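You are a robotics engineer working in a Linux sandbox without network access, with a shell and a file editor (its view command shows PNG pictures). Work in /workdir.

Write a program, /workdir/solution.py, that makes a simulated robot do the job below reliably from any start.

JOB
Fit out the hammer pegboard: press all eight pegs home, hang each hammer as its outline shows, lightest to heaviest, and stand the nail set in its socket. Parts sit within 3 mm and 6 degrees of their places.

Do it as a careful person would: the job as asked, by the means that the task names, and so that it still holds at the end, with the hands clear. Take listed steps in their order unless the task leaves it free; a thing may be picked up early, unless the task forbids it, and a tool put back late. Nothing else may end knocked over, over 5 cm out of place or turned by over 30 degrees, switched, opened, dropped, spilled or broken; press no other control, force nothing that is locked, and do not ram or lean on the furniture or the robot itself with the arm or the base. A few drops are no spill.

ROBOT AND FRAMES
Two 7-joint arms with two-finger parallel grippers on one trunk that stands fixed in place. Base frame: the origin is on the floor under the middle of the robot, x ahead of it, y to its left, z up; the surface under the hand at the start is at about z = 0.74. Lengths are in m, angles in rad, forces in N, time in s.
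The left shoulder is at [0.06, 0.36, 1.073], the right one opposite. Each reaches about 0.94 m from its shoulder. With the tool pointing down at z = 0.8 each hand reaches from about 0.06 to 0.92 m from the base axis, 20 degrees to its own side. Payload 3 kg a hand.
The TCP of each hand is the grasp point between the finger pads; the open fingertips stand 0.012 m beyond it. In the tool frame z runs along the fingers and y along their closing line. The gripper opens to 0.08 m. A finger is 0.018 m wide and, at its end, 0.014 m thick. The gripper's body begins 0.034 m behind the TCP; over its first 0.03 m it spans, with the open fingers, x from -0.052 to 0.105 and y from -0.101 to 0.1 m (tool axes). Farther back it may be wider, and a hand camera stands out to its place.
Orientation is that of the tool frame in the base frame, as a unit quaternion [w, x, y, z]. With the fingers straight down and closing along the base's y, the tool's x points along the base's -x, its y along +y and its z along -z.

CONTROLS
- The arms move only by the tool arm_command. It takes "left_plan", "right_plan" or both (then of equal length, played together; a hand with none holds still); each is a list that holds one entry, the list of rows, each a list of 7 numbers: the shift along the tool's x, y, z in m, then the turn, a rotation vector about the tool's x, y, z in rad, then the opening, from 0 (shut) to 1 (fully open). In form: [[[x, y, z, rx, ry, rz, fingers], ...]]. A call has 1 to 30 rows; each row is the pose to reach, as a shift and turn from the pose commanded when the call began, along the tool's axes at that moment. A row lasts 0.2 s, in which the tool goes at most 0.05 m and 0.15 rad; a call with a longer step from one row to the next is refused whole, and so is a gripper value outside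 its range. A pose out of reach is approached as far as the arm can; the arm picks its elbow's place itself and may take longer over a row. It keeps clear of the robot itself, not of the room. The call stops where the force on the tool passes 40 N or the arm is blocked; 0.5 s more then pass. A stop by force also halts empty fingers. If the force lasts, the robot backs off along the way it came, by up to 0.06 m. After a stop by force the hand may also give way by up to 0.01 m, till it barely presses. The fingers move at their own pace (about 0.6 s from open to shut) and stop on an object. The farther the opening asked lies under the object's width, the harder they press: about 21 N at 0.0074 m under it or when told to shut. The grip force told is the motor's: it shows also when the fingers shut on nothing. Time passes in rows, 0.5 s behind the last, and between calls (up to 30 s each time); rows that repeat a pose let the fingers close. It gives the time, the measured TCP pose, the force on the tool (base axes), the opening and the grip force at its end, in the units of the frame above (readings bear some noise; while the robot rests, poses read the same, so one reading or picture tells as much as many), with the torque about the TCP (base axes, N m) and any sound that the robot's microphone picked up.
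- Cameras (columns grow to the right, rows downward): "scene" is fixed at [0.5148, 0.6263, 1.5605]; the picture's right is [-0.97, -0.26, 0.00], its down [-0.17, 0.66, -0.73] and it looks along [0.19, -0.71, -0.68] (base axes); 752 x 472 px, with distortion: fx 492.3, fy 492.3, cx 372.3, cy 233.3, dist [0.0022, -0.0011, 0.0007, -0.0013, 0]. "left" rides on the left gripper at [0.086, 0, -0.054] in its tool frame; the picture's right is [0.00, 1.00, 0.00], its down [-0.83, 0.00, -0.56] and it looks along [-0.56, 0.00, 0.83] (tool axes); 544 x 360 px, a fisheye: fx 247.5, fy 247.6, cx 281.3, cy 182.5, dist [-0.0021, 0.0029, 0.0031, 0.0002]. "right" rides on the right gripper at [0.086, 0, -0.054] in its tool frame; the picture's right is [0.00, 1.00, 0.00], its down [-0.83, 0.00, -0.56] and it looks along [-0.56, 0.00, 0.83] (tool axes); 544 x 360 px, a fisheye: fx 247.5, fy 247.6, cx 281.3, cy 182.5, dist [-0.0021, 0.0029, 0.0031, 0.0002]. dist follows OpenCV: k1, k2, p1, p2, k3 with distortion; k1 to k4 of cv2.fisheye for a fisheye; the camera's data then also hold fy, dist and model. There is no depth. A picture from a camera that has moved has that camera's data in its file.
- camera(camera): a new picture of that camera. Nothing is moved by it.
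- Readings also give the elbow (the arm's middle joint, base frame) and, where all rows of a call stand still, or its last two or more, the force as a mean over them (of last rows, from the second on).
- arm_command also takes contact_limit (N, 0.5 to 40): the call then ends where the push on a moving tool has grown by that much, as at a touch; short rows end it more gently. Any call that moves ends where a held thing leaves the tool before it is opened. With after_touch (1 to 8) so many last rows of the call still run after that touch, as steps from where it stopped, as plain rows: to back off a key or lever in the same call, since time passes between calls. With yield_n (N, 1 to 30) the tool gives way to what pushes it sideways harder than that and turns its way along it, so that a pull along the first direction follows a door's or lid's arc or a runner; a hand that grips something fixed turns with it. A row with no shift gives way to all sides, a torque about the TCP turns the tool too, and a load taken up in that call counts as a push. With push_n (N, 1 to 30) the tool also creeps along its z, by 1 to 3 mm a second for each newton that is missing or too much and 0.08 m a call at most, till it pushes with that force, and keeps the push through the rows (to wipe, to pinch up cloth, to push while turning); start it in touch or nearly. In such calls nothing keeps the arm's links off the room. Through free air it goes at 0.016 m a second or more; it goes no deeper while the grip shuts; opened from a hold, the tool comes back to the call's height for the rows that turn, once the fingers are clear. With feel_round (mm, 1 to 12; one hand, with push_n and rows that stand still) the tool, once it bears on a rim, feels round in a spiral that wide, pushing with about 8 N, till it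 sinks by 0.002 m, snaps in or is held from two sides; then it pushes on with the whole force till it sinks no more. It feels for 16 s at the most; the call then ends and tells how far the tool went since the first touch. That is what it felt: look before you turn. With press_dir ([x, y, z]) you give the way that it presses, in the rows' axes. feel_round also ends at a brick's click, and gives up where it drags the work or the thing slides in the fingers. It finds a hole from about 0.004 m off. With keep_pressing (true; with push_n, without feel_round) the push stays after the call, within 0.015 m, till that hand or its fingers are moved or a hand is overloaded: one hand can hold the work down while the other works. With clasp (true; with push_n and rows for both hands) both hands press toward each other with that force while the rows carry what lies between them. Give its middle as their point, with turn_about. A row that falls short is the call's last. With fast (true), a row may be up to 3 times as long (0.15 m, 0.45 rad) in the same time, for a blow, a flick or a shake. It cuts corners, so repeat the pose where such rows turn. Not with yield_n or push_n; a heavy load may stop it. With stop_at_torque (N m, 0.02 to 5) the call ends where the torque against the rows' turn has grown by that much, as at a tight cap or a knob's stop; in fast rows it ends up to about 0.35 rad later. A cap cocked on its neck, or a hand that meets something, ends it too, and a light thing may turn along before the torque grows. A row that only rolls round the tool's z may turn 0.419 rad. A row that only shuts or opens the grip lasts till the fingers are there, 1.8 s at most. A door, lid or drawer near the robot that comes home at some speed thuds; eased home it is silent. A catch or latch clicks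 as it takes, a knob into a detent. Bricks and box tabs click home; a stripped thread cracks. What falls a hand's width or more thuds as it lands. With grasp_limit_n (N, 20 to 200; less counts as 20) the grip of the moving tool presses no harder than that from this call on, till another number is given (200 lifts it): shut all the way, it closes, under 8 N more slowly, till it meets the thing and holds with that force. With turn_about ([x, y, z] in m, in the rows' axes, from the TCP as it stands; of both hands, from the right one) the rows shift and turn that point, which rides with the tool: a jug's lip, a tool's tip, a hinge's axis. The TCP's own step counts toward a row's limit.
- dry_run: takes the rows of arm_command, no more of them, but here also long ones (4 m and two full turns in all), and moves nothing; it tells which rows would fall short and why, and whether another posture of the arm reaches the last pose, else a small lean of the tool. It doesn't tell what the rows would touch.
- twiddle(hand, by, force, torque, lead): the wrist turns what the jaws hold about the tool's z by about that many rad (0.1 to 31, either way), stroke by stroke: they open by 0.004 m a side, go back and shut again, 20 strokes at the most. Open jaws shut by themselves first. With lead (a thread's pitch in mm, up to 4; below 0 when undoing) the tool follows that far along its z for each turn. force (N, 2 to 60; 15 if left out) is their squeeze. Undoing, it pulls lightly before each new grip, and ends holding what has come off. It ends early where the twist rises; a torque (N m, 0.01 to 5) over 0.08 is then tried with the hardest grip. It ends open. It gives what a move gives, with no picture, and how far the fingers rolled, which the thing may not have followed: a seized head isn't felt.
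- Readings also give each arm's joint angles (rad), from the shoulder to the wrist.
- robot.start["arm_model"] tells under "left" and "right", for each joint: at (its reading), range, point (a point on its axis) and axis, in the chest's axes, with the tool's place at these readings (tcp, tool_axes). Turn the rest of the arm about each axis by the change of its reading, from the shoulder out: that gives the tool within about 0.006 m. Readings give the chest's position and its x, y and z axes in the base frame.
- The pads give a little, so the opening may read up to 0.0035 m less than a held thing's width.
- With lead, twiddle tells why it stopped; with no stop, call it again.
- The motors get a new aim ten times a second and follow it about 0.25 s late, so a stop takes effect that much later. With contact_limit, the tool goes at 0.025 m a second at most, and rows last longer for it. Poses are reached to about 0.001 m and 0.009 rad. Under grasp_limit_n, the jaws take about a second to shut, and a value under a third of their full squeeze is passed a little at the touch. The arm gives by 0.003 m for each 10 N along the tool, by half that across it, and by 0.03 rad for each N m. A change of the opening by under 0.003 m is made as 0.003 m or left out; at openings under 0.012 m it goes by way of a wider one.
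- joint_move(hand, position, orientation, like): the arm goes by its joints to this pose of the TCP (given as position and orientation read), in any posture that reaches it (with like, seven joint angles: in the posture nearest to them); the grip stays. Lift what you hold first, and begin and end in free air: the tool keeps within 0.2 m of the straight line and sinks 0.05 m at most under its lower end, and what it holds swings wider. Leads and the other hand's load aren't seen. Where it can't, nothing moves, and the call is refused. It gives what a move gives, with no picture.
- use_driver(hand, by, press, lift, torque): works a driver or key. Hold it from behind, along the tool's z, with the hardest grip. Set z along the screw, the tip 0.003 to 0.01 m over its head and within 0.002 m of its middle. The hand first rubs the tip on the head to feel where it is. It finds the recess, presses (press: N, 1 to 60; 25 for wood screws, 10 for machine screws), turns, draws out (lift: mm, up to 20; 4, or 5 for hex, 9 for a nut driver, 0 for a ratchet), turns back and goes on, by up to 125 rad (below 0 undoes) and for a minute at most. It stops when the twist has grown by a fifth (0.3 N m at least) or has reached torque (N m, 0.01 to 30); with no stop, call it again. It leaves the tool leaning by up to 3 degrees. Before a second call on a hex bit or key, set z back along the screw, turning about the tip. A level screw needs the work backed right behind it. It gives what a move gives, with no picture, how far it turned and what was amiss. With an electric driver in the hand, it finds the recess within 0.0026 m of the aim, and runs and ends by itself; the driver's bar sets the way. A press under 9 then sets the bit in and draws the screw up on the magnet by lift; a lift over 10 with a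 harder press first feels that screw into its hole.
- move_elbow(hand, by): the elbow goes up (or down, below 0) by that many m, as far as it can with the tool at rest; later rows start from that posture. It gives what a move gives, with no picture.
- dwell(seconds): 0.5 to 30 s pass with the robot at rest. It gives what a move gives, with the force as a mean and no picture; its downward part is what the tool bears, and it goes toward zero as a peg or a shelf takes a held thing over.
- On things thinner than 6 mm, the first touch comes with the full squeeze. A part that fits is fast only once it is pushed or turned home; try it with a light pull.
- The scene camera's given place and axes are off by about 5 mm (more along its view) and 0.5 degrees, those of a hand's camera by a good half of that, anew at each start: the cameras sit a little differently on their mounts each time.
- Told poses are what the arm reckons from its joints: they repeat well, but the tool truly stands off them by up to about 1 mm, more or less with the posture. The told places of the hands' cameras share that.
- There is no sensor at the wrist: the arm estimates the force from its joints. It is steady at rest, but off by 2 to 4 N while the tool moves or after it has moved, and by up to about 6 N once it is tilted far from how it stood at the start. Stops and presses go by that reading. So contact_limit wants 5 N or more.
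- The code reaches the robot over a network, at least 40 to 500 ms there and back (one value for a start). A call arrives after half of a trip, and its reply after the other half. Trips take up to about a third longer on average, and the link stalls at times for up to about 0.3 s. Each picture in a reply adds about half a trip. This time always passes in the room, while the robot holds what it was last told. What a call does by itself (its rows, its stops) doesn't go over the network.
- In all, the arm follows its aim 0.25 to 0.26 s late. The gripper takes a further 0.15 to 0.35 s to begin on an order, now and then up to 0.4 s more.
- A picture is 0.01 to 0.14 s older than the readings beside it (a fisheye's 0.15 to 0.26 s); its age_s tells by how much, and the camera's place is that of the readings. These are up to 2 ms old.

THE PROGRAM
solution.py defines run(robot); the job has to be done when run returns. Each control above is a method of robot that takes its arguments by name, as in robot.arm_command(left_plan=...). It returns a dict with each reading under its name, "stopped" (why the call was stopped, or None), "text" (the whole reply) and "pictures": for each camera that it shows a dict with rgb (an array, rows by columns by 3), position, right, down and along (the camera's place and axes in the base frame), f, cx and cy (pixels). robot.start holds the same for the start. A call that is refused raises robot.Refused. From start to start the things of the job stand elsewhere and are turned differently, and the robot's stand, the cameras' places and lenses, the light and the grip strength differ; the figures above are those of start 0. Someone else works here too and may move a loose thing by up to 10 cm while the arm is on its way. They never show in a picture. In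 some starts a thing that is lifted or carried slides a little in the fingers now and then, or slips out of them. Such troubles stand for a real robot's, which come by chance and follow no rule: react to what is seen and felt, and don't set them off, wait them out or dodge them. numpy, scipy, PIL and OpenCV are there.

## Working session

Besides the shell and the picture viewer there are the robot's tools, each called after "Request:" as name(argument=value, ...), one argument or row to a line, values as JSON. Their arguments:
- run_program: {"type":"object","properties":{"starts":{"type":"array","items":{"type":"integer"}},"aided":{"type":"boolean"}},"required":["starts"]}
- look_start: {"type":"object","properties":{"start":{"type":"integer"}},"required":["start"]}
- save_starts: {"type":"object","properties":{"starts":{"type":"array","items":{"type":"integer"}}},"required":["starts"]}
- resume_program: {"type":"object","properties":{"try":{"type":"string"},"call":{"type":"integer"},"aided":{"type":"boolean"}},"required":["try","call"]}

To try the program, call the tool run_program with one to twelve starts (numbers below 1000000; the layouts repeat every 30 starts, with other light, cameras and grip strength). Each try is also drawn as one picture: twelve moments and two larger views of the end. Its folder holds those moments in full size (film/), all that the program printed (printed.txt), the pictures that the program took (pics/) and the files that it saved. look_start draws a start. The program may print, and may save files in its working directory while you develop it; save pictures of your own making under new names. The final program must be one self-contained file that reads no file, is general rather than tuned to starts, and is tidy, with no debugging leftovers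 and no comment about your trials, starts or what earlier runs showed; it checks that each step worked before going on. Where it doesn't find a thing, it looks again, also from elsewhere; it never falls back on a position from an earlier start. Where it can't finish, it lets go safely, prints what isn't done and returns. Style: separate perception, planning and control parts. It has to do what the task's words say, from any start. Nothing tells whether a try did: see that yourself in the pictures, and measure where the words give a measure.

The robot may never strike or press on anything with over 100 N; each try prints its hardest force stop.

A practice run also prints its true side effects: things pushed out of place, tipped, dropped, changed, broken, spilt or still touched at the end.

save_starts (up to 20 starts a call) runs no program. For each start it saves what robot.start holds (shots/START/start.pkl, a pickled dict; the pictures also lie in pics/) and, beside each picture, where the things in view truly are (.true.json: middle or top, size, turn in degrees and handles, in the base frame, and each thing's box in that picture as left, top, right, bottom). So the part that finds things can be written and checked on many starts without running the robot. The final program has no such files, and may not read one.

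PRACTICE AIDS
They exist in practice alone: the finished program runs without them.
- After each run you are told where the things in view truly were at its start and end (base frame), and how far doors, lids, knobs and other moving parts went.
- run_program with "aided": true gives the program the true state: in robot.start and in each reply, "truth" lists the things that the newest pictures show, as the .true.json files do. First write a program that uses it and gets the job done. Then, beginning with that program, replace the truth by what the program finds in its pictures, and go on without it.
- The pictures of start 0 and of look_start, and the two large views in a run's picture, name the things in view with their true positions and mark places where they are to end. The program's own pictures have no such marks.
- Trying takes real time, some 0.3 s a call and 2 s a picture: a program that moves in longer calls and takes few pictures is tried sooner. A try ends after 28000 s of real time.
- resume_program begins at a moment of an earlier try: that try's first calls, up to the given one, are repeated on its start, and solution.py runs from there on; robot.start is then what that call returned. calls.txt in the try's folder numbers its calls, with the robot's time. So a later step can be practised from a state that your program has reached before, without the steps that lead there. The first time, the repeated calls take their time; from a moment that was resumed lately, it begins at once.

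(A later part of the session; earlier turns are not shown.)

Request:
run_program(
  starts=[0,1,2,11],
  aided=true,
)

```text
start 0: the program ran to its end; ended at 1441 s after 653 calls; force stops 0; side effects: none; picture: runs/014_start0/film.png
truly, at the start (base frame, m): yellow tack hammer middle [0.656, -0.193, 0.748], turned -102.0 degrees; green curved claw hammer middle [0.729, -0.333, 0.751], turned -87.0 degrees; black straight claw hammer middle [0.695, 0.205, 0.752], turned -90.0 degrees; white cross peen hammer middle [0.75, 0.038, 0.753], turned -85.0 degrees; nail set middle [0.684, -0.434, 0.756], turned -90.0 degrees; hammer peg middle [0.622, -0.041, 0.782], turned -90.0 degrees; hammer peg middle [0.622, -0.089, 0.782], turned -90.0 degrees; hammer peg middle [0.664, -0.041, 0.782], turned -90.0 degrees; hammer peg middle [0.664, -0.089, 0.782], turned -90.0 degrees; hammer peg middle [0.706, -0.041, 0.782], turned -90.0 degrees; hammer peg middle [0.706, -0.089, 0.782], turned -90.0 degrees; hammer peg middle [0.748, -0.041, 0.782], turned -90.0 degrees; hammer peg middle [0.748, -0.089, 0.782], turned -90.0 degrees
truly, at the end (base frame, m): yellow tack hammer middle [0.857, 0.139, 0.917], turned -89.0 degrees; green curved claw hammer middle [0.857, 0.02, 0.904], turned -90.0 degrees; black straight claw hammer middle [0.854, -0.122, 0.9], turned -89.0 degrees; white cross peen hammer middle [0.75, 0.038, 0.753], turned -85.0 degrees; nail set middle [0.841, -0.309, 0.877], turned -92.0 degrees; hammer peg middle [0.848, 0.156, 1.008], turned 90.0 degrees; hammer peg middle [0.848, 0.114, 1.008], turned 16.0 degrees; hammer peg middle [0.848, 0.045, 1.004], turned 90.0 degrees; hammer peg middle [0.848, -0.001, 1.001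], turned 88.0 degrees; hammer peg middle [0.848, -0.094, 1.0], turned -83.0 degrees; hammer peg middle [0.848, -0.142, 1.007], turned 91.0 degrees; hammer peg middle [0.848, -0.266, 0.991], turned -86.0 degrees; hammer peg middle [0.848, -0.219, 0.992], turned -90.0 degrees
87 v=0.35 [870.9 -65.2 739.5] yaw 0.44 (0.2s)
fit_placed red s=0.78 v=1.00 off [ 0.2  0.4  0.1  0.1 -0.  -0.1] err [ 2.  -0.4  0.7] truth [ 841. -309.  877.] yaw -92.0 tilt 3 (0.0s)
plan_fetch None (0.7s)
plan_relay None (56.2s)
16 oz cross peen hammer: no grasp takes it home
plan_fetch None (0.4s)
plan_relay None (60.7s)
16 oz cross peen hammer: no grasp takes it home
plan_fetch None (0.5s)
plan_relay None (56.2s)
16 oz cross peen hammer: no grasp takes it home
plan_fetch None (0.8s)
plan_relay None (53.8s)
16 oz cross peen hammer: no grasp takes it home
plan_fetch None (0.7s)
plan_relay None (58.3s)
16 oz cross peen hammer: no grasp takes it home
plan_fetch None (0.6s)
plan_relay None (57.9s)
16 oz cross peen hammer: no grasp takes it home
plan_fetch None (0.7s)
plan_relay None (55.8s)
16 oz cross peen hammer: no grasp takes it home
  #640 t=1414 joint r [ 537.4 -347.1 1161.6] F[0.9, -0.1, 0.8] o35.6  dq 0.01  
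  #641 t=1417 joint r [ 350.8 -499.7 1199.9] F[0.8, 0.6, 0.4] o35.6  dq 0.00  
  #642 t=1420 joint l [ 553.   265.7 1158.6] F[-0.1, 1.8, 0.8] o43.8  dq 0.01  
  #643 t=1422 joint l [ 725.3   65.7 1123.8] F[-0.1, 1.0, 0.0] o43.8  dq 0.02  
fit_board s=0.91 v=0.34 [869.2 -66.4 741.6] yaw 0.16 (0.2s)
fit_placed yellow s=0.99 v=0.75 off [ 1.1  0.7 -0.3  0.1 -0.3  1.1] err [-0.8 -1.4  1.8] truth [857. 139. 917.] yaw -89.0 tilt 0 (0.1s)
fit_board s=0.91 v=0.34 [869.2 -66.4 741.6] yaw 0.16 (0.2s)
fit_placed green s=0.97 v=0.71 off [ 1.4  0.5 -1.  -0.5 -1.  -1.1] err [-0.6 -0.6  1.6] truth [857.  20. 904.] yaw -90.0 tilt 1 (0.0s)
  #646 t=1427 joint l [ 537.8  283.1 1161.9] F[-0.1, 1.5, 1.1] o43.8  dq 0.01  
  #647 t=1429 joint l [ 350.1  499.9 1200. ] F[-0.7, 1.4, 1.1] o43.8  dq 0.02  
  #648 t=1432 joint r [ 553.8 -335.4 1158.1] F[1.3, 0.5, 1.2] o35.6  dq 0.02  
  #649 t=1434 joint r [ 725.3 -194.9 1123.1] F[1.0, 0.2, 0.7] o35.6  dq 0.07  
fit_board s=0.89 v=0.36 [870.9 -65.7 739.5] yaw 0.52 (0.2s)
fit_placed black s=0.92 v=0.80 off [-0.2  0.7 -0.3 -0.6 -0.8 -0.4] err [ 1.  -0.1  0.2] truth [ 854. -122.  900.] yaw -89.0 tilt 1 (0.1s)
fit_board s=0.89 v=0.36 [870.9 -65.7 739.5] yaw 0.52 (0.2s)
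fit_placed red s=0.79 v=1.00 off [ 0.2  0.4 -0.2  0.1 -0.  -0.2] err [ 2.3 -0.8  0.3] truth [ 841. -309.  877.] yaw -92.0 tilt 3 (0.0s)
  #652 t=1439 joint r [ 538.2 -347.1 1161.6] F[0.7, -0.3, 0.3] o35.6  dq 0.01  
  #653 t=1441 joint r [ 350.4 -499.7 1199.5] F[1.0, 0.4, 0.8] o35.6  dq 0.01  
Not done: 16 oz cross peen hammer.
calls 653 t 1440.6 cpu 870.052359081

start 1: the program ran to its end; ended at 1246 s after 618 calls; force stops 0; side effects: none; picture: runs/014_start1/film.png
truly, at the start (base frame, m): yellow tack hammer middle [0.663, -0.177, 0.748], turned -100.0 degrees; green curved claw hammer middle [0.706, -0.318, 0.751], turned -96.0 degrees; black straight claw hammer middle [0.675, 0.218, 0.752], turned -79.0 degrees; white cross peen hammer middle [0.705, 0.043, 0.753], turned -102.0 degrees; nail set middle [0.684, -0.434, 0.756], turned -90.0 degrees; hammer peg middle [0.622, -0.041, 0.782], turned -90.0 degrees; hammer peg middle [0.622, -0.089, 0.782], turned -90.0 degrees; hammer peg middle [0.664, -0.041, 0.782], turned -90.0 degrees; hammer peg middle [0.664, -0.089, 0.782], turned -90.0 degrees; hammer peg middle [0.706, -0.041, 0.782], turned -90.0 degrees; hammer peg middle [0.706, -0.089, 0.782], turned -90.0 degrees; hammer peg middle [0.748, -0.041, 0.782], turned -90.0 degrees; hammer peg middle [0.748, -0.089, 0.782], turned -90.0 degrees
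truly, at the end (base frame, m): yellow tack hammer middle [0.857, 0.139, 0.917], turned -90.0 degrees; green curved claw hammer middle [0.854, 0.023, 0.903], turned -91.0 degrees; black straight claw hammer middle [0.855, -0.121, 0.901], turned -89.0 degrees; white cross peen hammer middle [0.852, -0.244, 0.909], turned -89.0 degrees; nail set middle [0.839, -0.308, 0.877], turned -90.0 degrees; hammer peg middle [0.848, 0.114, 1.008], turned -51.0 degrees; hammer peg middle [0.848, 0.156, 1.008], turned -90.0 degrees; hammer peg middle [0.847, 0.044, 1.004], turned 91.0 degrees; hammer peg middle [0.848, -0.001, 1.0], turned 85.0 degrees; hammer peg middle [0.848, -0.094, 1.0], turned 85.0 degrees; hammer peg middle [0.848, -0.143, 1.007], turned 90.0 degrees; hammer peg middle [0.848, -0.265, 0.991], turned -88.0 degrees; hammer peg middle [0.848, -0.219, 0.991], turned -90.0 degrees
[-1.5, -0.1, -0.4] o10.4   
  #598 t=1208 arm_c r [ 837.4 -307.9  921. ] F[-1.1, 1.0, 1.2] o10.4 {'contact_limit': 9.0}  
  #599 t=1210 arm_c r [ 837.4 -307.9  921.1] F[-1.0, 1.1, 1.6] o35.4   
  #600 t=1213 arm_c r [ 767.5 -307.6  921.6] F[0.3, 0.6, -0.2] o35.4   
fit_board s=0.88 v=0.23 [870.9 -64.3 740.1] yaw -0.41 (0.2s)
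fit_placed red s=0.83 v=1.00 off [ 0.2  0.3 -0.9  0.3 -0.2  0.3] err [0.5 0.2 0.2] truth [ 839. -308.  877.] yaw -90.0 tilt 2 (0.0s)
  #603 t=1217 joint r [ 663.1 -355.2  991.2] F[-1.1, 4.0, -0.6] o35.4  dq 0.01  
  #604 t=1219 joint r [ 558.7 -404.1 1060.7] F[0.1, 3.9, -0.4] o35.4  dq 0.05  
  #605 t=1220 joint r [ 453.8 -452.  1130.3] F[0.1, 2.5, -2.3] o35.4  dq 0.02  
  #606 t=1222 joint r [ 349.9 -499.2 1199.8] F[1.1, 0.6, -1.9] o35.4  dq 0.01  
  #607 t=1225 joint l [ 554.   263.9 1158. ] F[1.2, 0.4, 0.8] o42.9  dq 0.01  
  #608 t=1228 joint l [ 727.2   65.2 1122.6] F[0.4, 2.6, -1.1] o42.9  dq 0.01  
fit_board s=0.83 v=0.18 [869.6 -65.5 737.8] yaw -0.42 (0.1s)
fit_placed yellow s=0.98 v=0.71 off [ 1.   0.6 -0.1  0.4  0.2  0.7] err [ 0.6 -0.1 -1.7] truth [857. 139. 917.] yaw -90.0 tilt 0 (0.0s)
fit_board s=0.83 v=0.18 [869.6 -65.5 737.9] yaw -0.42 (0.1s)
fit_placed green s=0.76 v=0.70 off [ 1.4 -1.   4.   2.1  0.4 -1.4] err [0.7 1.6 3.9] truth [854.  23. 903.] yaw -91.0 tilt 4 (0.0s)
  #611 t=1232 joint l [ 538.6  282.5 1161.2] F[0.6, 3.2, -1.6] o42.9  dq 0.01  
  #612 t=1234 joint l [ 349.9  499.7 1199.3] F[-0.3, 3.0, 1.6] o42.9  dq 0.01  
  #613 t=1237 joint r [ 553.  -335.5 1158.6] F[0.7, 0.7, -1.5] o35.4  dq 0.02  
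  #614 t=1239 joint r [ 726.1 -195.9 1122.7] F[-1.6, -0.9, -0.2] o35.4  dq 0.02  
fit_board s=0.92 v=0.22 [869.7 -65.6 738.8] yaw -0.16 (0.1s)
fit_placed black s=0.94 v=0.79 off [ 1.2  0.5  1.  -0.2  0.   0.1] err [-2.3 -0.2 -0.2] truth [ 855. -121.  901.] yaw -89.0 tilt 1 (0.0s)
fit_board s=0.92 v=0.22 [869.7 -65.6 738.8] yaw -0.16 (0.1s)
fit_placed white s=0.92 v=0.80 off [ 1.1  0.1 -0.1  0.3 -0.8 -0.2] err [-1.  -0.6 -0.3] truth [ 852. -244.  909.] yaw -89.0 tilt 1 (0.0s)
fit_board s=0.91 v=0.22 [869.7 -65.6 738.8] yaw -0.17 (0.1s)
fit_placed red s=0.88 v=1.00 off [-0.2 -0.1 -1.9  0.1 -0.  -0.1] err [-0.2 -2.  -2.1] truth [ 839. -308.  877.] yaw -90.0 tilt 2 (0.0s)
  #617 t=1244 joint r [ 538.3 -347.6 1162.1] F[0.0, -0.4, -1.0] o35.4  dq 0.04  
  #618 t=1245 joint r [ 349.8 -500.2 1199.7] F[0.4, 1.0, -1.0] o35.4  dq 0.00  
Done: the pegs, the hammers and the nail set are home.
calls 618 t 1245.4 cpu 101.345071332

start 2: the program ran to its end; ended at 1464 s after 616 calls; force stops 0; side effects: none; picture: runs/014_start2/film.png
truly, at the start (base frame, m): yellow tack hammer middle [0.679, -0.157, 0.748], turned -93.0 degrees; green curved claw hammer middle [0.727, -0.294, 0.751], turned -87.0 degrees; black straight claw hammer middle [0.682, 0.272, 0.752], turned -79.0 degrees; white cross peen hammer middle [0.704, 0.111, 0.753], turned -86.0 degrees; nail set middle [0.684, -0.384, 0.756], turned -90.0 degrees; hammer peg middle [0.622, 0.009, 0.782], turned -90.0 degrees; hammer peg middle [0.622, -0.039, 0.782], turned -90.0 degrees; hammer peg middle [0.664, 0.009, 0.782], turned -90.0 degrees; hammer peg middle [0.664, -0.039, 0.782], turned -90.0 degrees; hammer peg middle [0.706, 0.009, 0.782], turned -90.0 degrees; hammer peg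 middle [0.706, -0.039, 0.782], turned -90.0 degrees; hammer peg middle [0.748, 0.009, 0.782], turned -90.0 degrees; hammer peg middle [0.748, -0.039, 0.782], turned -90.0 degrees
truly, at the end (base frame, m): yellow tack hammer middle [0.855, 0.187, 0.917], turned -100.0 degrees; green curved claw hammer middle [0.856, 0.072, 0.904], turned -93.0 degrees; black straight claw hammer middle [0.853, -0.072, 0.9], turned -89.0 degrees; white cross peen hammer middle [0.853, -0.194, 0.909], turned -89.0 degrees; nail set middle [0.684, -0.384, 0.756], turned -90.0 degrees; hammer peg middle [0.848, 0.164, 1.007], turned 87.0 degrees; hammer peg middle [0.848, 0.206, 1.007], turned -91.0 degrees; hammer peg middle [0.848, 0.095, 1.005], turned 90.0 degrees; hammer peg middle [0.848, 0.05, 1.0], turned 84.0 degrees; hammer peg middle [0.846, -0.044, 1.0], turned 89.0 degrees; hammer peg middle [0.848, -0.092, 1.007], turned -88.0 degrees; hammer peg middle [0.848, -0.215, 0.991], turned -88.0 degrees; hammer peg middle [0.848, -0.169, 0.991], turned -90.0 degrees
.6, 0.6, 0.6] o38.2  dq 0.00  
  #599 t=1397 joint r [ 532.3 -443.1 1014.9] F[-0.9, 0.5, 0.0] o34.6  dq 0.02  
  #600 t=1400 joint r [ 714.3 -386.1  830. ] F[-3.3, 0.2, 1.0] o34.6  dq 0.04  
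seen ['re 0.88/1.00']
update red [ 0.   1.5 -2.2  0.3  0.   0. ] err [-2.6 -0.2 -0. ] truth [ 684. -384.  756.] yaw -90.0 tilt 90
gap 0.6
nail set: things lie otherwise than they did
plan_fetch None (0.7s)
plan_relay None (25.8s)
nail set: no grasp takes it home
plan_fetch None (0.4s)
plan_relay None (23.7s)
nail set: no grasp takes it home
plan_fetch None (0.4s)
plan_relay None (20.2s)
nail set: no grasp takes it home
plan_fetch None (0.5s)
plan_relay None (21.7s)
nail set: no grasp takes it home
plan_fetch None (0.6s)
plan_relay None (23.1s)
nail set: no grasp takes it home
plan_fetch None (0.6s)
plan_relay None (25.7s)
nail set: no grasp takes it home
  #603 t=1435 joint r [ 516.7 -447.5 1030.1] F[-0.8, -0.2, -0.2] o34.6  dq 0.02  
  #604 t=1437 joint r [ 350.1 -499.9 1199.8] F[-1.4, -0.5, 0.4] o34.6  dq 0.01  
  #605 t=1440 joint l [ 553.1  292.7 1158.3] F[0.0, -0.1, -0.8] o38.2  dq 0.02  
  #606 t=1442 joint l [ 726.1  116.4 1124.1] F[-0.8, 0.5, 1.3] o38.2  dq 0.02  
fit_board s=0.90 v=0.19 [871.1 -14.9 739.1] yaw 0.36 (0.2s)
fit_placed yellow s=0.87 v=0.71 off [ 1.   0.4 -0.1  0.   0.  -0.7] err [ 1.7  1.6 -0.5] truth [855. 187. 917.] yaw -100.0 tilt 1 (0.0s)
fit_board s=0.91 v=0.19 [871.1 -14.8 739.1] yaw 0.36 (0.1s)
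fit_placed green s=0.97 v=0.67 off [ 0.7 -0.5 -0.3  0.7 -1.3 -1.4] err [ 1.9  0.6 -0.2] truth [856.  72. 904.] yaw -93.0 tilt 1 (0.1s)
  #609 t=1448 joint l [ 538.   308.2 1161.9] F[-0.8, -0.4, 0.3] o38.2  dq 0.00  
  #610 t=1450 joint l [ 349.9  499.8 1199.7] F[-0.3, 0.1, 0.3] o38.2  dq 0.00  
  #611 t=1453 joint r [ 553.6 -308.  1158.2] F[-0.8, -0.4, -0.1] o34.6  dq 0.02  
  #612 t=1455 joint r [ 727.  -144.5 1122.7] F[-3.0, -1.6, 0.6] o34.6  dq 0.02  
fit_board s=0.94 v=0.21 [869.9 -14.4 738.4] yaw 0.21 (0.2s)
fit_placed black s=0.91 v=0.79 off [-0.   0.   0.8 -0.6 -0.4  0.2] err [0.1 0.7 0.1] truth [853. -72. 900.] yaw -89.0 tilt 1 (0.1s)
fit_board s=0.94 v=0.21 [869.9 -14.4 738.4] yaw 0.21 (0.2s)
fit_placed white s=0.90 v=0.80 off [ 1.3 -0.2  0.3  0.3 -1.1 -0. ] err [ 0.1  0.2 -0.4] truth [ 853. -194.  909.] yaw -89.0 tilt 1 (0.0s)
  #615 t=1461 joint r [ 538.4 -322.5 1161.7] F[-1.3, 0.9, 0.4] o34.6  dq 0.00  
  #616 t=1464 joint r [ 351.2 -499.  1200.1] F[0.0, 0.7, 0.7] o34.6  dq 0.01  
Not done: nail set.
calls 616 t 1463.7 cpu 495.933787699

start 11: the program ran to its end; ended at 872 s after 448 calls; force stops 0; side effects: none; picture: runs/014_start11/film.png
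truly, at the start (base frame, m): yellow tack hammer middle [0.666, -0.24, 0.748], turned -82.0 degrees; green curved claw hammer middle [0.696, -0.397, 0.751], turned -83.0 degrees; black straight claw hammer middle [0.688, 0.172, 0.752], turned -84.0 degrees; white cross peen hammer middle [0.749, 0.015, 0.753], turned -81.0 degrees; nail set middle [0.684, -0.484, 0.756], turned -90.0 degrees; hammer peg middle [0.622, -0.091, 0.782], turned -90.0 degrees; hammer peg middle [0.622, -0.139, 0.782], turned -90.0 degrees; hammer peg middle [0.664, -0.091, 0.782], turned -90.0 degrees; hammer peg middle [0.664, -0.139, 0.782], turned -90.0 degrees; hammer peg middle [0.706, -0.091, 0.782], turned -90.0 degrees; hammer peg middle [0.706, -0.139, 0.782], turned -90.0 degrees; hammer peg middle [0.748, -0.091, 0.782], turned -90.0 degrees; hammer peg middle [0.748, -0.139, 0.782], turned -90.0 degrees
truly, at the end (base frame, m): yellow tack hammer middle [0.856, 0.088, 0.917], turned -90.0 degrees; green curved claw hammer middle [0.857, -0.029, 0.905], turned -90.0 degrees; black straight claw hammer middle [0.855, -0.171, 0.901], turned -89.0 degrees; white cross peen hammer middle [0.582, -0.119, 0.766], turned -89.0 degrees; nail set middle [0.841, -0.359, 0.877], turned -90.0 degrees; hammer peg middle [0.848, -0.004, 1.005], turned 93.0 degrees; hammer peg middle [0.848, -0.051, 1.001], turned 89.0 degrees; hammer peg middle [0.848, 0.106, 1.008], turned 90.0 degrees; hammer peg middle [0.848, 0.064, 1.008], turned 89.0 degrees; hammer peg middle [0.848, -0.192, 1.007], turned 41.0 degrees; hammer peg middle [0.848, -0.143, 1.001], turned 89.0 degrees; hammer peg middle [0.848, -0.268, 0.991], turned -91.0 degrees; hammer peg middle [0.848, -0.315, 0.991], turned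 -90.0 degrees
.9 -115.   739.7] yaw 0.08 (0.1s)
fit_placed red s=0.93 v=1.00 off [ 0.1  0.1 -0.3 -0.2  0.1 -0.2] err [-1.8 -0.5  0.4] truth [ 841. -359.  877.] yaw -90.0 tilt 2 (0.0s)
plan_fetch None (0.4s)
plan_relay None (41.0s)
16 oz cross peen hammer: no grasp takes it home
plan_fetch None (0.4s)
plan_relay None (45.6s)
16 oz cross peen hammer: no grasp takes it home
plan_fetch None (0.4s)
plan_relay None (60.7s)
16 oz cross peen hammer: no grasp takes it home
plan_fetch None (0.4s)
plan_relay None (55.0s)
16 oz cross peen hammer: no grasp takes it home
plan_fetch None (0.7s)
plan_relay None (67.0s)
16 oz cross peen hammer: no grasp takes it home
plan_fetch None (0.4s)
plan_relay None (68.3s)
16 oz cross peen hammer: no grasp takes it home
plan_fetch None (0.6s)
plan_relay None (64.3s)
16 oz cross peen hammer: no grasp takes it home
  #435 t=849 joint r [ 521.8 -383.6 1164.5] F[0.2, -0.1, -0.4] o35.5  dq 0.01  
  #436 t=850 joint r [ 349.7 -500.5 1199.9] F[0.2, 0.3, 0.9] o35.5  dq 0.00  
  #437 t=853 joint l [ 552.9  238.2 1158.7] F[-1.0, -1.6, 1.1] o43.2  dq 0.01  
  #438 t=855 joint l [ 725.    16.4 1123.7] F[-0.7, 0.5, -0.7] o43.2  dq 0.03  
fit_board s=1.00 v=0.31 [ 869.5 -115.1  739.3] yaw -0.22 (0.1s)
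fit_placed yellow s=0.98 v=0.73 off [ 1.   0.3 -0.1 -0.1  0.5  0.6] err [ 0.2  0.1 -0.3] truth [856.  88. 917.] yaw -90.0 tilt 0 (0.0s)
fit_board s=1.00 v=0.31 [ 869.5 -115.1  739.3] yaw -0.22 (0.2s)
fit_placed green s=0.96 v=0.68 off [ 3.1 -0.7 -1.3 -0.3 -0.4 -0.4] err [ 0.6 -1.  -2. ] truth [857. -29. 905.] yaw -90.0 tilt 1 (0.1s)
  #441 t=859 joint l [ 536.9  259.7 1162.8] F[-1.1, -1.8, 1.1] o43.2  dq 0.03  
  #442 t=861 joint l [ 351.5  499.9 1199.8] F[-0.8, -0.3, 0.7] o43.2  dq 0.01  
  #443 t=864 joint r [ 538.  -372.4 1161.3] F[1.2, -0.1, -0.1] o35.5  dq 0.01  
  #444 t=866 joint r [ 725.5 -245.7 1123.1] F[-0.4, 0.3, 1.6] o35.5  dq 0.03  
fit_board s=0.97 v=0.36 [ 869.  -114.8  739.8] yaw 0.05 (0.2s)
fit_placed black s=0.95 v=0.78 off [ 0.1 -0.3  0.2 -0.2 -0.6  0. ] err [-2.6 -0.1  0. ] truth [ 855. -171.  901.] yaw -89.0 tilt 1 (0.1s)
fit_board s=0.97 v=0.36 [ 869.  -114.8  739.9] yaw 0.04 (0.2s)
fit_placed red s=0.90 v=1.00 off [ 0.   0.1 -0.3 -0.1  0.2 -0.2] err [-2.  -0.2  0.5] truth [ 841. -359.  877.] yaw -90.0 tilt 2 (0.0s)
  #447 t=870 joint r [ 521.9 -383.4 1164.8] F[0.4, -0.2, 0.6] o35.5  dq 0.01  
  #448 t=872 joint r [ 349.8 -499.7 1199.9] F[0.3, -0.3, 0.1] o35.5  dq 0.00  
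Not done: 16 oz cross peen hammer.
calls 448 t 872.0 cpu 739.945786441
```

```bash
cd /workdir && cat > dev/sb.sh <<'E'
#!/bin/sh
# setbacks of runs
for d in /workdir/runs/$1*; do echo "== $d"; awk '/^  #/{n=$1} /^(peg [0-9]|[0-9]+ oz|nail set|last look|finding|clearing|Not done|Done|Traceback|calls)/{print n, $0} /LOST|FOUND|thud|passed its limit|left the/{if(n!="")print n, substr($0,1,170)}' $d/printed.txt | uniq -f1 -c | cut -c5-200; done
E
chmod +x dev/sb.sh; dev/sb.sh 014
```

```text
== /workdir/runs/014_start0
  1 #175 update black LOST 
  1 #205 update black FOUND err [-0.3 -4.   1. ] truth [695. 205. 752.] yaw -90.0 tilt 90
  7 #276 4 oz tack hammer: it doesn't sit right
  1 #400 8 oz curved claw hammer: things lie otherwise than they did
  2 #444 8 oz curved claw hammer: it doesn't sit right
  1 #478 8 oz curved claw hammer: it met a peg on its way in
  1 #490 8 oz curved claw hammer: no way home in that grasp
  2 #511 8 oz curved claw hammer: it doesn't sit right
  1 #540 12 oz straight claw hammer: things lie otherwise than they did
  7 #585 16 oz cross peen hammer: no grasp takes it home
  1 #611 nail set: it doesn't sit right
  7 #637 16 oz cross peen hammer: no grasp takes it home
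  1 #653 Not done: 16 oz cross peen hammer.
  1 #653 calls 653 t 1440.6 cpu 870.052359081
== /workdir/runs/014_start1
  2 #257 4 oz tack hammer: it doesn't sit right
  7 #344 8 oz curved claw hammer: it doesn't sit right
  1 #468 update black LOST 
  1 #468 12 oz straight claw hammer: it is not where it was
  1 #471 update black FOUND err [-1.3 -0.5  1. ] truth [675. 218. 752.] yaw -79.0 tilt 90
  1 #618 Done: the pegs, the hammers and the nail set are home.
  1 #618 calls 618 t 1245.4 cpu 101.345071332
== /workdir/runs/014_start11
  2 #194 update black LOST 
  2 #240 4 oz tack hammer: it doesn't sit right
  1 #284 update black LOST 
  1 #315 update black FOUND err [-0.8 -0.8  1. ] truth [688. 172. 752.] yaw -84.0 tilt 90
  1 #394 16 oz cross peen hammer: things lie otherwise than they did
 13 #394 16 oz cross peen hammer: no grasp takes it home
  1 #448 Not done: 16 oz cross peen hammer.
  1 #448 calls 448 t 872.0 cpu 739.945786441
== /workdir/runs/014_start2
  1 #143 peg 5 from the left: it doesn't sit right
  1 #176 peg 6 from the left: it didn't go into its hole
  7 #253 4 oz tack hammer: no grasp takes it home
  7 #301 8 oz curved claw hammer: it doesn't sit right
  2 #421 12 oz straight claw hammer: things lie otherwise than they did
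  1 #491 nail set: things lie otherwise than they did
  6 #491 nail set: no grasp takes it home
  1 #511 4 oz tack hammer: things lie otherwise than they did
  3 #535 4 oz tack hammer: it doesn't sit right
  1 #600 nail set: things lie otherwise than they did
  6 #600 nail set: no grasp takes it home
  1 #616 Not done: nail set.
  1 #616 calls 616 t 1463.7 cpu 495.933787699
```

```bash
cd /workdir && for s in 0 1 2 11; do echo == $s; grep -E "^fit_(held|placed) (yellow|green|black|white)" runs/014_start$s/printed.txt | cut -c5-150 | sed 's/  */ /g; s/truth/T/'; done | head -130
```

```text
== 0
held yellow s=0.93 v=0.26 moved [ 0.2 0.1 -0.1 -0.4 0. 0.4] err [ 0.2 0.6 -0.1] T [616. -62. 829.] yaw -90.0 tilt 90 (0.1s)
held yellow s=0.83 v=0.43 moved [-0.4 -0.1 -0.8 -0.2 -1.9 0.2] err [ 0.3 -0.1 0.9] T [775. 139. 925.] yaw -90.0 tilt 1 (0.1s)
placed yellow s=0.98 v=0.74 off [ 2.9 0.4 0.1 0.2 -0.6 0.2] err [2.4 1.4 2. ] T [858. 138. 917.] yaw -90.0 tilt 0 (0.0s)
held yellow s=0.83 v=0.44 moved [-0.3 -0.1 0.4 0. -1.5 -0. ] err [1.7 0.2 1. ] T [774. 138. 926.] yaw -90.0 tilt 0 (0.1s)
placed yellow s=0.97 v=0.73 off [ 3.2 -0.2 -0. 0.1 -0. -0.1] err [2.2 0.7 1.6] T [857. 138. 917.] yaw -89.0 tilt 0 (0.0s)
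held yellow s=0.83 v=0.45 moved [-0.4 -0.1 1. -0. -2.2 0.2] err [ 1.6 -0.2 0.8] T [773. 139. 927.] yaw -90.0 tilt 0 (0.0s)
placed yellow s=0.99 v=0.75 off [ 3.2 -0.1 -0.1 0.1 -0.6 -0.1] err [3.4 0.8 1.6] T [857. 138. 917.] yaw -90.0 tilt 0 (0.0s)
held yellow s=0.85 v=0.44 moved [-0.4 -0.1 0.6 0.1 -2. -0. ] err [ 3. -0.4 0.6] T [773. 139. 927.] yaw -90.0 tilt 0 (0.0s)
placed yellow s=0.97 v=0.75 off [ 3.2 0.4 0.1 0.4 -0.9 0.1] err [3.7 0.7 1.4] T [857. 139. 917.] yaw -89.0 tilt 0 (0.0s)
held yellow s=0.83 v=0.44 moved [-0.5 -0.1 0.3 -0.2 -1.9 0.4] err [2.4 0.1 1.1] T [773. 138. 926.] yaw -89.0 tilt 1 (0.0s)
placed yellow s=0.96 v=0.75 off [ 2.7 0.6 0.1 0.4 -0.7 0.3] err [3. 1.1 1.6] T [857. 139. 917.] yaw -89.0 tilt 0 (0.0s)
held yellow s=0.84 v=0.44 moved [-0.2 -0.1 0.3 -0.2 -1.5 0.3] err [1.6 0.6 1. ] T [774. 138. 926.] yaw -89.0 tilt 1 (0.0s)
placed yellow s=0.99 v=0.75 off [ 2.7 0.7 0.1 0.5 -0.8 0.1] err [3.2 1.3 1.5] T [857. 139. 917.] yaw -89.0 tilt 0 (0.0s)
held yellow s=0.84 v=0.44 moved [-0.5 -0.1 0.3 -0.1 -1.6 0.2] err [2. 0.4 1.1] T [773. 138. 926.] yaw -89.0 tilt 1 (0.1s)
placed yellow s=0.96 v=0.74 off [ 3.2 0.4 -0.1 0.3 -0.2 -0.2] err [2.2 0.8 1.6] T [857. 139. 917.] yaw -89.0 tilt 0 (0.0s)
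held green s=0.85 v=0.24 moved [ 1. -0. 0.1 -0.2 0.7 0.5] err [ 0.2 1.6 -0.8] T [603. -67. 832.] yaw -90.0 tilt 91 (0.1s)
held green s=0.62 v=0.56 moved [-1.2 -0.2 -0. 0. 3.4 -0.5] err [-4.2 2.6 0.1] T [772. 19. 924.] yaw -90.0 tilt 1 (4.2s)
placed green s=0.93 v=0.64 off [ 2.9 -0.2 -0.4 -0.2 -0.9 0.2] err [2. 3. 0.] T [857. 21. 905.] yaw -90.0 tilt 1 (0.1s)
held green s=0.60 v=0.58 moved [-1.5 -0.7 -0.3 -0.2 1. 0.5] err [-1.9 3.4 -0.2] T [772. 18. 924.] yaw -90.0 tilt 1 (4.6s)
placed green s=0.94 v=0.65 off [ 2.6 -0.4 -0.9 -0.1 -0.9 0.5] err [1.6 3.7 0.7] T [857. 20. 904.] yaw -90.0 tilt 1 (0.1s)
held green s=0.68 v=0.57 moved [-2.5 -0.7 -7. -0.1 2. 0.5] err [-3.4 3.4 0.1] T [771. 18. 917.] yaw -90.0 tilt 1 (3.9s)
held green s=0.70 v=0.55 moved [-1.5 -0.2 0.2 -0. 2.7 1.1] err [0.2 1.7 7.8] T [603. -67. 828.] yaw -89.0 tilt 88 (3.8s)
held green s=0.60 v=0.56 moved [-1.4 -0.2 0.1 -0. 3.6 -0.3] err [-4.8 3.2 0.3] T [772. 18. 923.] yaw -90.0 tilt 1 (4.3s)
placed green s=0.92 v=0.63 off [ 3.4 0.1 -1.1 -0.7 -1.3 0.2] err [2.2 3.2 0.6] T [858. 20. 904.] yaw -91.0 tilt 1 (0.0s)
held green s=0.58 v=0.57 moved [-2.4 -0.3 0.7 -0.2 2.3 -0.3] err [-3.7 3.2 -0.3] T [771. 18. 925.] yaw -90.0 tilt 1 (3.8s)
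placed green s=0.93 v=0.65 off [ 2.8 -0.9 -1.3 -0. -0.8 0.3] err [1.6 3.6 0.5] T [857. 20. 904.] yaw -90.0 tilt 1 (0.0s)
held black s=0.63 v=0.55 moved [ 1.1 -0.1 0.7 -0.1 -2.1 -0.7] err [0.6 0.7 4.4] T [600. -67. 825.] yaw -89.0 tilt 88 (3.7s)
held black s=0.57 v=0.49 moved [-1. 0.1 2.6 -0.2 16.5 -1. ] err [-2.2 3.3 0.7] T [ 756. -122. 924.] yaw -90.0 tilt 16 (3.8s)
placed black s=0.88 v=0.56 off [ 0.1 0.6 -0.8 -0.4 -0.7 -1.1] err [0.3 4.3 0.6] T [ 854. -122. 900.] yaw -89.0 tilt 1 (0.0s)
placed yellow s=0.99 v=0.76 off [ 1.3 0.9 -0.1 0.2 -0. 1. ] err [ 0.2 -0.4 1.2] T [857. 139. 917.] yaw -89.0 tilt 0 (0.0s)
placed green s=0.96 v=0.71 off [ 1. 0.2 -0.6 -0.4 -1. -0.4] err [-0.3 -0. 1.2] T [857. 20. 904.] yaw -90.0 tilt 1 (0.1s)
placed black s=0.88 v=0.79 off [-0.4 0.7 -0.2 -0.7 -0.9 -0.5] err [ 0.9 -0.2 0.2] T [ 854. -122. 900.] yaw -89.0 tilt 1 (0.1s)
placed yellow s=0.99 v=0.76 off [ 1.3 1. -0.2 0.1 -0.1 0.9] err [-0.1 -0.6 1.1] T [857. 139. 917.] yaw -89.0 tilt 0 (0.0s)
placed green s=0.98 v=0.70 off [ 0.4 0.2 -0.5 -0.3 -1. -0.7] err [-0.9 0.1 1.2] T [857. 20. 904.] yaw -90.0 tilt 1 (0.0s)
placed black s=0.87 v=0.78 off [-0.4 0.5 -0.1 -0.6 -0.9 -0.5] err [0.9 0.2 0.4] T [ 854. -122. 900.] yaw -89.0 tilt 1 (0.1s)
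placed yellow s=0.99 v=0.75 off [ 1.1 0.7 -0.3 0.1 -0.3 1.1] err [-0.8 -1.4 1.8] T [857. 139. 917.] yaw -89.0 tilt 0 (0.1s)
placed green s=0.97 v=0.71 off [ 1.4 0.5 -1. -0.5 -1. -1.1] err [-0.6 -0.6 1.6] T [857. 20. 904.] yaw -90.0 tilt 1 (0.0s)
placed black s=0.92 v=0.80 off [-0.2 0.7 -0.3 -0.6 -0.8 -0.4] err [ 1. -0.1 0.2] T [ 854. -122. 900.] yaw -89.0 tilt 1 (0.1s)
== 1
held yellow s=0.80 v=0.44 moved [ 0.6 -0.2 0.2 0.1 -0.7 -0.2] err [ 0.5 -0.2 0.3] T [777. 138. 926.] yaw -90.0 tilt 0 (0.0s)
placed yellow s=0.97 v=0.75 off [ 3.3 -0.1 0.6 0.4 -0.8 0. ] err [3.2 0.8 1. ] T [859. 138. 917.] yaw -89.0 tilt 0 (0.1s)
held yellow s=0.87 v=0.45 moved [ 1. 0.1 -1.1 -0.2 -3. 0.5] err [7. 0.4 0.6] T [773. 138. 925.] yaw -90.0 tilt 1 (0.0s)
placed yellow s=0.95 v=0.77 off [ 2.3 -0. 0.8 0.5 -0.9 -0.1] err [4.4 1.2 1.3] T [857. 138. 917.] yaw -90.0 tilt 0 (0.0s)
held yellow s=0.86 v=0.45 moved [ 1.1 0.1 -1.1 -0.1 -3.6 0.4] err [8.3 1.3 1. ] T [772. 137. 925.] yaw -90.0 tilt 1 (0.1s)
placed yellow s=0.97 v=0.79 off [ 1.8 0.5 0.8 0.6 -0.5 0.1] err [3.2 0.8 1. ] T [857. 139. 917.] yaw -90.0 tilt 0 (0.0s)
held green s=0.75 v=0.23 moved [ 1. 0.4 -0.2 -0.4 1.7 0.2] err [-1.1 1.7 1.2] T [605. -66. 831.] yaw -90.0 tilt 92 (0.1s)
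held green s=0.65 v=0.55 moved [-2.2 -0.4 -0.8 0.1 1.8 0. ] err [-5.9 0.6 1.1] T [775. 21. 922.] yaw -91.0 tilt 1 (4.3s)
placed green s=0.94 v=0.62 off [ 3.7 -0.3 0.4 0.2 -1. 1.1] err [2.6 1.3 2.8] T [858. 21. 904.] yaw -90.0 tilt 1 (0.0s)
held green s=0.61 v=0.55 moved [-2.6 -0.5 0.3 0.2 1.1 -0.8] err [-2.4 1.4 1.3] T [772. 20. 923.] yaw -91.0 tilt 1 (3.6s)
placed green s=0.92 v=0.63 off [ 2.9 -0.7 0.1 0.3 -1.1 0.3] err [1.9 2.1 2.4] T [858. 20. 904.] yaw -90.0 tilt 1 (0.0s)
held green s=0.63 v=0.56 moved [-2.8 -0.5 0.4 -0. 1.4 0.1] err [-2.8 1.9 1.2] T [772. 19. 923.] yaw -90.0 tilt 1 (3.6s)
placed green s=0.91 v=0.65 off [-2. -5.2 -1.4 4.2 -0.8 1.1] err [0.4 1. 2.1] T [854. 25. 903.] yaw -91.0 tilt 4 (0.1s)
held green s=0.65 v=0.55 moved [-3.3 -0.3 0.1 -0.2 1.1 -0.7] err [-5.4 1.7 1.2] T [775. 20. 923.] yaw -92.0 tilt 2 (3.7s)
placed green s=0.91 v=0.64 off [ 0.1 -4.9 -1.4 3.9 -0.5 0.5] err [-0.1 1.5 1.9] T [856. 24. 903.] yaw -92.0 tilt 4 (0.0s)
held green s=0.66 v=0.56 moved [-2.7 -0.4 0.2 0.2 1.4 -0.7] err [-5.1 1.8 0.9] T [775. 20. 923.] yaw -92.0 tilt 1 (3.8s)
placed green s=0.92 v=0.62 off [ 2.7 -3.2 -0.6 2.2 -0.8 0.9] err [2. 1.9 2.7] T [857. 22. 903.] yaw -91.0 tilt 2 (0.0s)
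held green s=0.66 v=0.55 moved [-3.3 -0.6 -0.2 0.1 1.5 -0.5] err [-4.3 1.3 1. ] T [773. 20. 923.] yaw -92.0 tilt 1 (4.0s)
placed green s=0.93 v=0.63 off [ 2.9 -1. -0.1 0.7 -1.1 0.2] err [3.1 1.9 2.2] T [857. 21. 904.] yaw -91.0 tilt 1 (0.0s)
held green s=0.61 v=0.56 moved [-3.5 -0.4 -0.1 -0.2 1.4 -0.5] err [-3. 1.7 0.7] T [772. 19. 923.] yaw -91.0 tilt 1 (4.8s)
placed green s=0.90 v=0.63 off [-2.7 -4.8 -1.7 3.6 -0.8 1.2] err [-0.4 2.3 1.3] T [854. 23. 903.] yaw -91.0 tilt 4 (0.1s)
held black s=0.70 v=0.26 moved [ 1.7 0.3 0.7 -0. 0.6 0.8] err [-1.2 1.8 1. ] T [602. -68. 831.] yaw -89.0 tilt 90 (3.1s)
held black s=0.63 v=0.54 moved [-1.1 -0. 0.5 -0.1 5.2 -0.4] err [-3.6 2. 1. ] T [ 768. -121. 920.] yaw -90.0 tilt 4 (4.0s)
placed black s=0.83 v=0.66 off [ 1.1 0.6 0.6 0.1 -1.2 -1.4] err [1.2 2.4 1.5] T [ 855. -121. 901.] yaw -89.0 tilt 1 (0.0s)
held white s=0.96 v=0.20 moved [ 1.7 0.3 -2. -0.1 -0.5 -0.3] err [-4.6 0.9 0.3] T [612. -67. 833.] yaw -89.0 tilt 89 (0.1s)
held white s=0.87 v=0.39 moved [ 1.1 -0.2 0.5 -0.1 11.4 -0.4] err [-3.8 0.2 1. ] T [ 762. -245. 917.] yaw -90.0 tilt 10 (0.0s)
placed white s=0.94 v=0.53 off [ 1.3 0.2 1.1 0.5 -1.9 -0.5] err [2.1 1. 1.9] T [ 852. -244. 909.] yaw -89.0 tilt 1 (0.1s)
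placed yellow s=0.98 v=0.71 off [ 1. 0.6 -0.1 0.4 0.2 0.7] err [ 0.6 -0.1 -1.7] T [857. 139. 917.] yaw -90.0 tilt 0 (0.0s)
placed green s=0.76 v=0.70 off [ 1.4 -1. 4. 2.1 0.4 -1.4] err [0.7 1.6 3.9] T [854. 23. 903.] yaw -91.0 tilt 4 (0.0s)
placed black s=0.94 v=0.79 off [ 1.2 0.5 1. -0.2 0. 0.1] err [-2.3 -0.2 -0.2] T [ 855. -121. 901.] yaw -89.0 tilt 1 (0.0s)
placed white s=0.92 v=0.80 off [ 1.1 0.1 -0.1 0.3 -0.8 -0.2] err [-1. -0.6 -0.3] T [ 852. -244. 909.] yaw -89.0 tilt 1 (0.0s)
== 2
held green s=0.87 v=0.23 moved [ 0.9 0.2 -3.4 -0.1 -0.1 1. ] err [-3. 1.4 -1.1] T [604. -16. 831.] yaw -89.0 tilt 90 (0.1s)
held green s=0.61 v=0.55 moved [-1.4 -0. 0.6 0.3 1.5 -1.1] err [-5.1 -0. 0.8] T [775. 73. 924.] yaw -90.0 tilt 1 (3.8s)
placed green s=0.94 v=0.66 off [ 0.7 -2.5 -0.7 1.8 -0.4 1.3] err [-0.4 0.8 1.2] T [856. 72. 904.] yaw -89.0 tilt 2 (0.0s)
held green s=0.66 v=0.55 moved [-1.8 -0.4 0. 0.3 2.2 -0.4] err [-5.8 -0.2 0.9] T [775. 72. 923.] yaw -91.0 tilt 1 (3.9s)
placed green s=0.94 v=0.65 off [ 3.5 -2.5 -0.8 2.4 -0.2 0.9] err [ 1.1 -0.2 1.1] T [857. 74. 904.] yaw -91.0 tilt 2 (0.0s)
held green s=0.64 v=0.55 moved [-3.2 -0.5 0.5 0.3 2.4 -0.8] err [-5.3 0.1 0.5] T [773. 72. 924.] yaw -93.0 tilt 1 (4.4s)
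placed green s=0.96 v=0.65 off [ 2.4 -2.1 -1. 2.2 -0.4 0.4] err [ 0.4 -0.3 1. ] T [857. 74. 904.] yaw -92.0 tilt 2 (0.0s)
held green s=0.68 v=0.54 moved [-2.6 -0.5 0.8 0.2 3.9 -0.7] err [-6.9 -0.3 0.6] T [774. 73. 924.] yaw -93.0 tilt 1 (3.6s)
placed green s=0.97 v=0.64 off [ 2.5 -3.8 -1. 3.6 -0.1 0.3] err [-0. 0.1 0.9] T [857. 75. 904.] yaw -93.0 tilt 4 (0.0s)
held green s=0.67 v=0.54 moved [-3. -0.4 0.5 0.2 4.1 -1.2] err [-8.2 0.4 0.7] T [774. 72. 924.] yaw -94.0 tilt 1 (3.7s)
placed green s=0.95 v=0.62 off [ 2.7 -1.4 -1.1 1.5 -0.5 0.4] err [0.8 0.1 0.8] T [857. 73. 904.] yaw -93.0 tilt 2 (0.0s)
held green s=0.65 v=0.54 moved [-3. -0.5 1. 0.2 3.5 -1.1] err [-6.2 -0.1 1.1] T [773. 72. 924.] yaw -94.0 tilt 1 (3.9s)
placed green s=0.95 v=0.62 off [ 2.3 -1.1 -1. 1.2 -0.4 0.7] err [1.5 0.7 0.7] T [856. 72. 904.] yaw -93.0 tilt 2 (0.0s)
held green s=0.65 v=0.54 moved [-3.3 -0.6 0.3 0.1 3.2 -0.9] err [-5.7 -0.4 1.3] T [772. 72. 922.] yaw -94.0 tilt 1 (4.0s)
placed green s=0.95 v=0.62 off [ 2.2 -0.5 -0.9 0.7 -0.1 0.3] err [0.7 0.1 0.9] T [856. 72. 904.] yaw -93.0 tilt 1 (0.0s)
held black s=0.59 v=0.49 moved [-1.4 0.1 1.9 -0.2 13.4 -1.4] err [0.4 0.7 0.6] T [757. -69. 923.] yaw -90.0 tilt 14 (3.6s)
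placed black s=0.88 v=0.57 off [ 0.2 0.4 0.1 -0.5 -0.2 -0.8] err [-0. 0.6 2.1] T [853. -72. 900.] yaw -89.0 tilt 1 (0.0s)
held white s=0.82 v=0.43 moved [-0.5 -0.2 0.1 0. 10.2 -0.9] err [ 1.7 0.1 -1.5] T [ 758. -194. 921.] yaw -89.0 tilt 12 (0.1s)
placed white s=0.97 v=0.61 off [ 1. 0.1 0.8 0.3 -1.5 0.1] err [ 0.4 -0.2 0.6] T [ 853. -194. 909.] yaw -89.0 tilt 1 (0.0s)
placed green s=0.95 v=0.69 off [ 0.7 -0.7 -1.1 0.8 -1.1 -1.6] err [ 2.4 0.3 -0.3] T [856. 72. 904.] yaw -93.0 tilt 1 (0.0s)
placed black s=0.93 v=0.79 off [-0. -0.4 0.1 -0.4 -0.4 0.6] err [-0.3 1.2 0.1] T [853. -72. 900.] yaw -89.0 tilt 1 (0.1s)
placed white s=0.89 v=0.81 off [ 1.2 -0.2 -0.4 0.4 -1.1 -0.3] err [-0.6 0.9 -0.4] T [ 853. -194. 909.] yaw -89.0 tilt 1 (0.0s)
held yellow s=0.86 v=0.38 moved [ 0.6 -0. -0.6 -0.1 9.7 0.4] err [-13.4 -0.4 2.3] T [780. 189. 923.] yaw -86.0 tilt 2 (0.1s)
placed yellow s=0.92 v=0.54 off [ 0.2 2.2 1.2 0.7 0.4 -0.9] err [1.7 0.2 1.2] T [853. 191. 917.] yaw -103.0 tilt 1 (0.1s)
held yellow s=0.66 v=0.44 moved [-1. -0. -1.6 -0.2 -3. -0.4] err [ 2.8 -0.9 0.7] T [774. 190. 925.] yaw -102.0 tilt 1 (3.4s)
placed yellow s=0.93 v=0.76 off [ 2.9 0.1 1. 0. -1.2 -0.3] err [3. 0.8 0.7] T [858. 187. 917.] yaw -101.0 tilt 1 (0.1s)
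held yellow s=0.66 v=0.44 moved [-0.7 0.1 -2.1 -0.3 -3.8 -0.2] err [ 4.1 -0.1 1.2] T [773. 189. 924.] yaw -101.0 tilt 0 (3.6s)
placed yellow s=0.93 v=0.77 off [ 2.7 -0.1 1.1 -0.1 -0.8 -0.3] err [3. 0.4 0.9] T [857. 187. 917.] yaw -101.0 tilt 1 (0.1s)
held yellow s=0.66 v=0.41 moved [-1.5 0.4 -0.1 -0.4 3.9 -0.9] err [-2.8 -0.5 1.2] T [773. 190. 925.] yaw -101.0 tilt 0 (3.6s)
placed yellow s=0.89 v=0.64 off [-0.2 -0.3 1.3 0.1 -0.3 -1.2] err [1.4 0.5 0.8] T [855. 187. 917.] yaw -100.0 tilt 1 (0.1s)
placed yellow s=0.87 v=0.71 off [ 1. 0.4 -0.1 0. 0. -0.7] err [ 1.7 1.6 -0.5] T [855. 187. 917.] yaw -100.0 tilt 1 (0.0s)
placed green s=0.97 v=0.67 off [ 0.7 -0.5 -0.3 0.7 -1.3 -1.4] err [ 1.9 0.6 -0.2] T [856. 72. 904.] yaw -93.0 tilt 1 (0.1s)
placed black s=0.91 v=0.79 off [-0. 0. 0.8 -0.6 -0.4 0.2] err [0.1 0.7 0.1] T [853. -72. 900.] yaw -89.0 tilt 1 (0.1s)
placed white s=0.90 v=0.80 off [ 1.3 -0.2 0.3 0.3 -1.1 -0. ] err [ 0.1 0.2 -0.4] T [ 853. -194. 909.] yaw -89.0 tilt 1 (0.0s)
== 11
held yellow s=0.76 v=0.44 moved [ 0.5 0. -1.1 0. 4.7 -0.7] err [-6.4 0.5 2.9] T [777. 88. 922.] yaw -91.0 tilt 3 (0.0s)
placed yellow s=0.98 v=0.78 off [ 3.5 1. 0.5 0.7 0.1 -0.2] err [0. 1.6 3.1] T [860. 90. 917.] yaw -90.0 tilt 0 (0.0s)
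held yellow s=0.81 v=0.47 moved [ 0.4 -0. 1.9 0. 0.7 -0.2] err [-3.6 0.8 1.9] T [777. 88. 926.] yaw -90.0 tilt 0 (0.0s)
placed yellow s=0.96 v=0.84 off [ 2.3 -0.1 0.4 0.2 -0.3 -0.4] err [1.7 1.4 2.6] T [858. 88. 917.] yaw -90.0 tilt 0 (0.0s)
held yellow s=0.83 v=0.49 moved [ 1.3 0.3 1.2 -0. -0.9 0.1] err [1.2 0.9 1.3] T [775. 88. 926.] yaw -90.0 tilt 0 (0.0s)
placed yellow s=0.96 v=0.86 off [ 1. 0. 0.5 0.2 0.3 -0.5] err [0.9 1.4 2.6] T [856. 88. 917.] yaw -90.0 tilt 0 (0.0s)
held green s=0.61 v=0.53 moved [-1.9 -0.8 -0.2 0.2 1.5 0.1] err [-2. 1.7 1.5] T [771. -30. 921.] yaw -90.0 tilt 1 (4.5s)
placed green s=0.92 v=0.59 off [ 1.9 -0.2 0.2 0. -0.5 -0.5] err [0.6 1.6 1.8] T [857. -29. 905.] yaw -90.0 tilt 1 (0.1s)
held black s=0.78 v=0.24 moved [ 0.6 0.1 -3.8 -0.1 -0.5 0.3] err [-5.6 1.3 1. ] T [ 601. -118. 831.] yaw -89.0 tilt 89 (0.4s)
held black s=0.56 v=0.49 moved [-1.8 0.2 2.7 -0.1 15.4 -1.5] err [-1.8 1.8 1.4] T [ 756. -170. 924.] yaw -90.0 tilt 15 (3.6s)
placed black s=0.85 v=0.56 off [ 0.6 0.8 0.6 0.1 -0.3 -0.9] err [-0.9 2.4 1.6] T [ 855. -171. 901.] yaw -89.0 tilt 1 (0.0s)
held white s=0.48 v=0.20 moved [ 3.3 0.1 26.5 0.3 6.9 0.5] err [23.9 0.3 -2.9] T [ 611. -117. 842.] yaw -90.0 tilt 97 (2.0s)
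placed yellow s=0.97 v=0.71 off [ 0.9 0. -0.2 -0. 0.4 0.4] err [ 0. -0.6 -0.3] T [856. 88. 917.] yaw -90.0 tilt 0 (0.0s)
placed green s=0.95 v=0.69 off [ 2.4 -0.3 -1. -0.5 -0.6 -0.8] err [ 0.3 -1.5 -1.7] T [857. -29. 905.] yaw -90.0 tilt 1 (0.0s)
placed black s=0.94 v=0.79 off [ 0.5 0.2 0.1 -0.3 -0.5 -0.1] err [-2.3 -0.1 -0.2] T [ 855. -171. 901.] yaw -89.0 tilt 1 (0.0s)
placed yellow s=0.98 v=0.73 off [ 1. 0.3 -0.1 -0.1 0.5 0.6] err [ 0.2 0.1 -0.3] T [856. 88. 917.] yaw -90.0 tilt 0 (0.0s)
placed green s=0.96 v=0.68 off [ 3.1 -0.7 -1.3 -0.3 -0.4 -0.4] err [ 0.6 -1. -2. ] T [857. -29. 905.] yaw -90.0 tilt 1 (0.1s)
placed black s=0.95 v=0.78 off [ 0.1 -0.3 0.2 -0.2 -0.6 0. ] err [-2.6 -0.1 0. ] T [ 855. -171. 901.] yaw -89.0 tilt 1 (0.1s)
```

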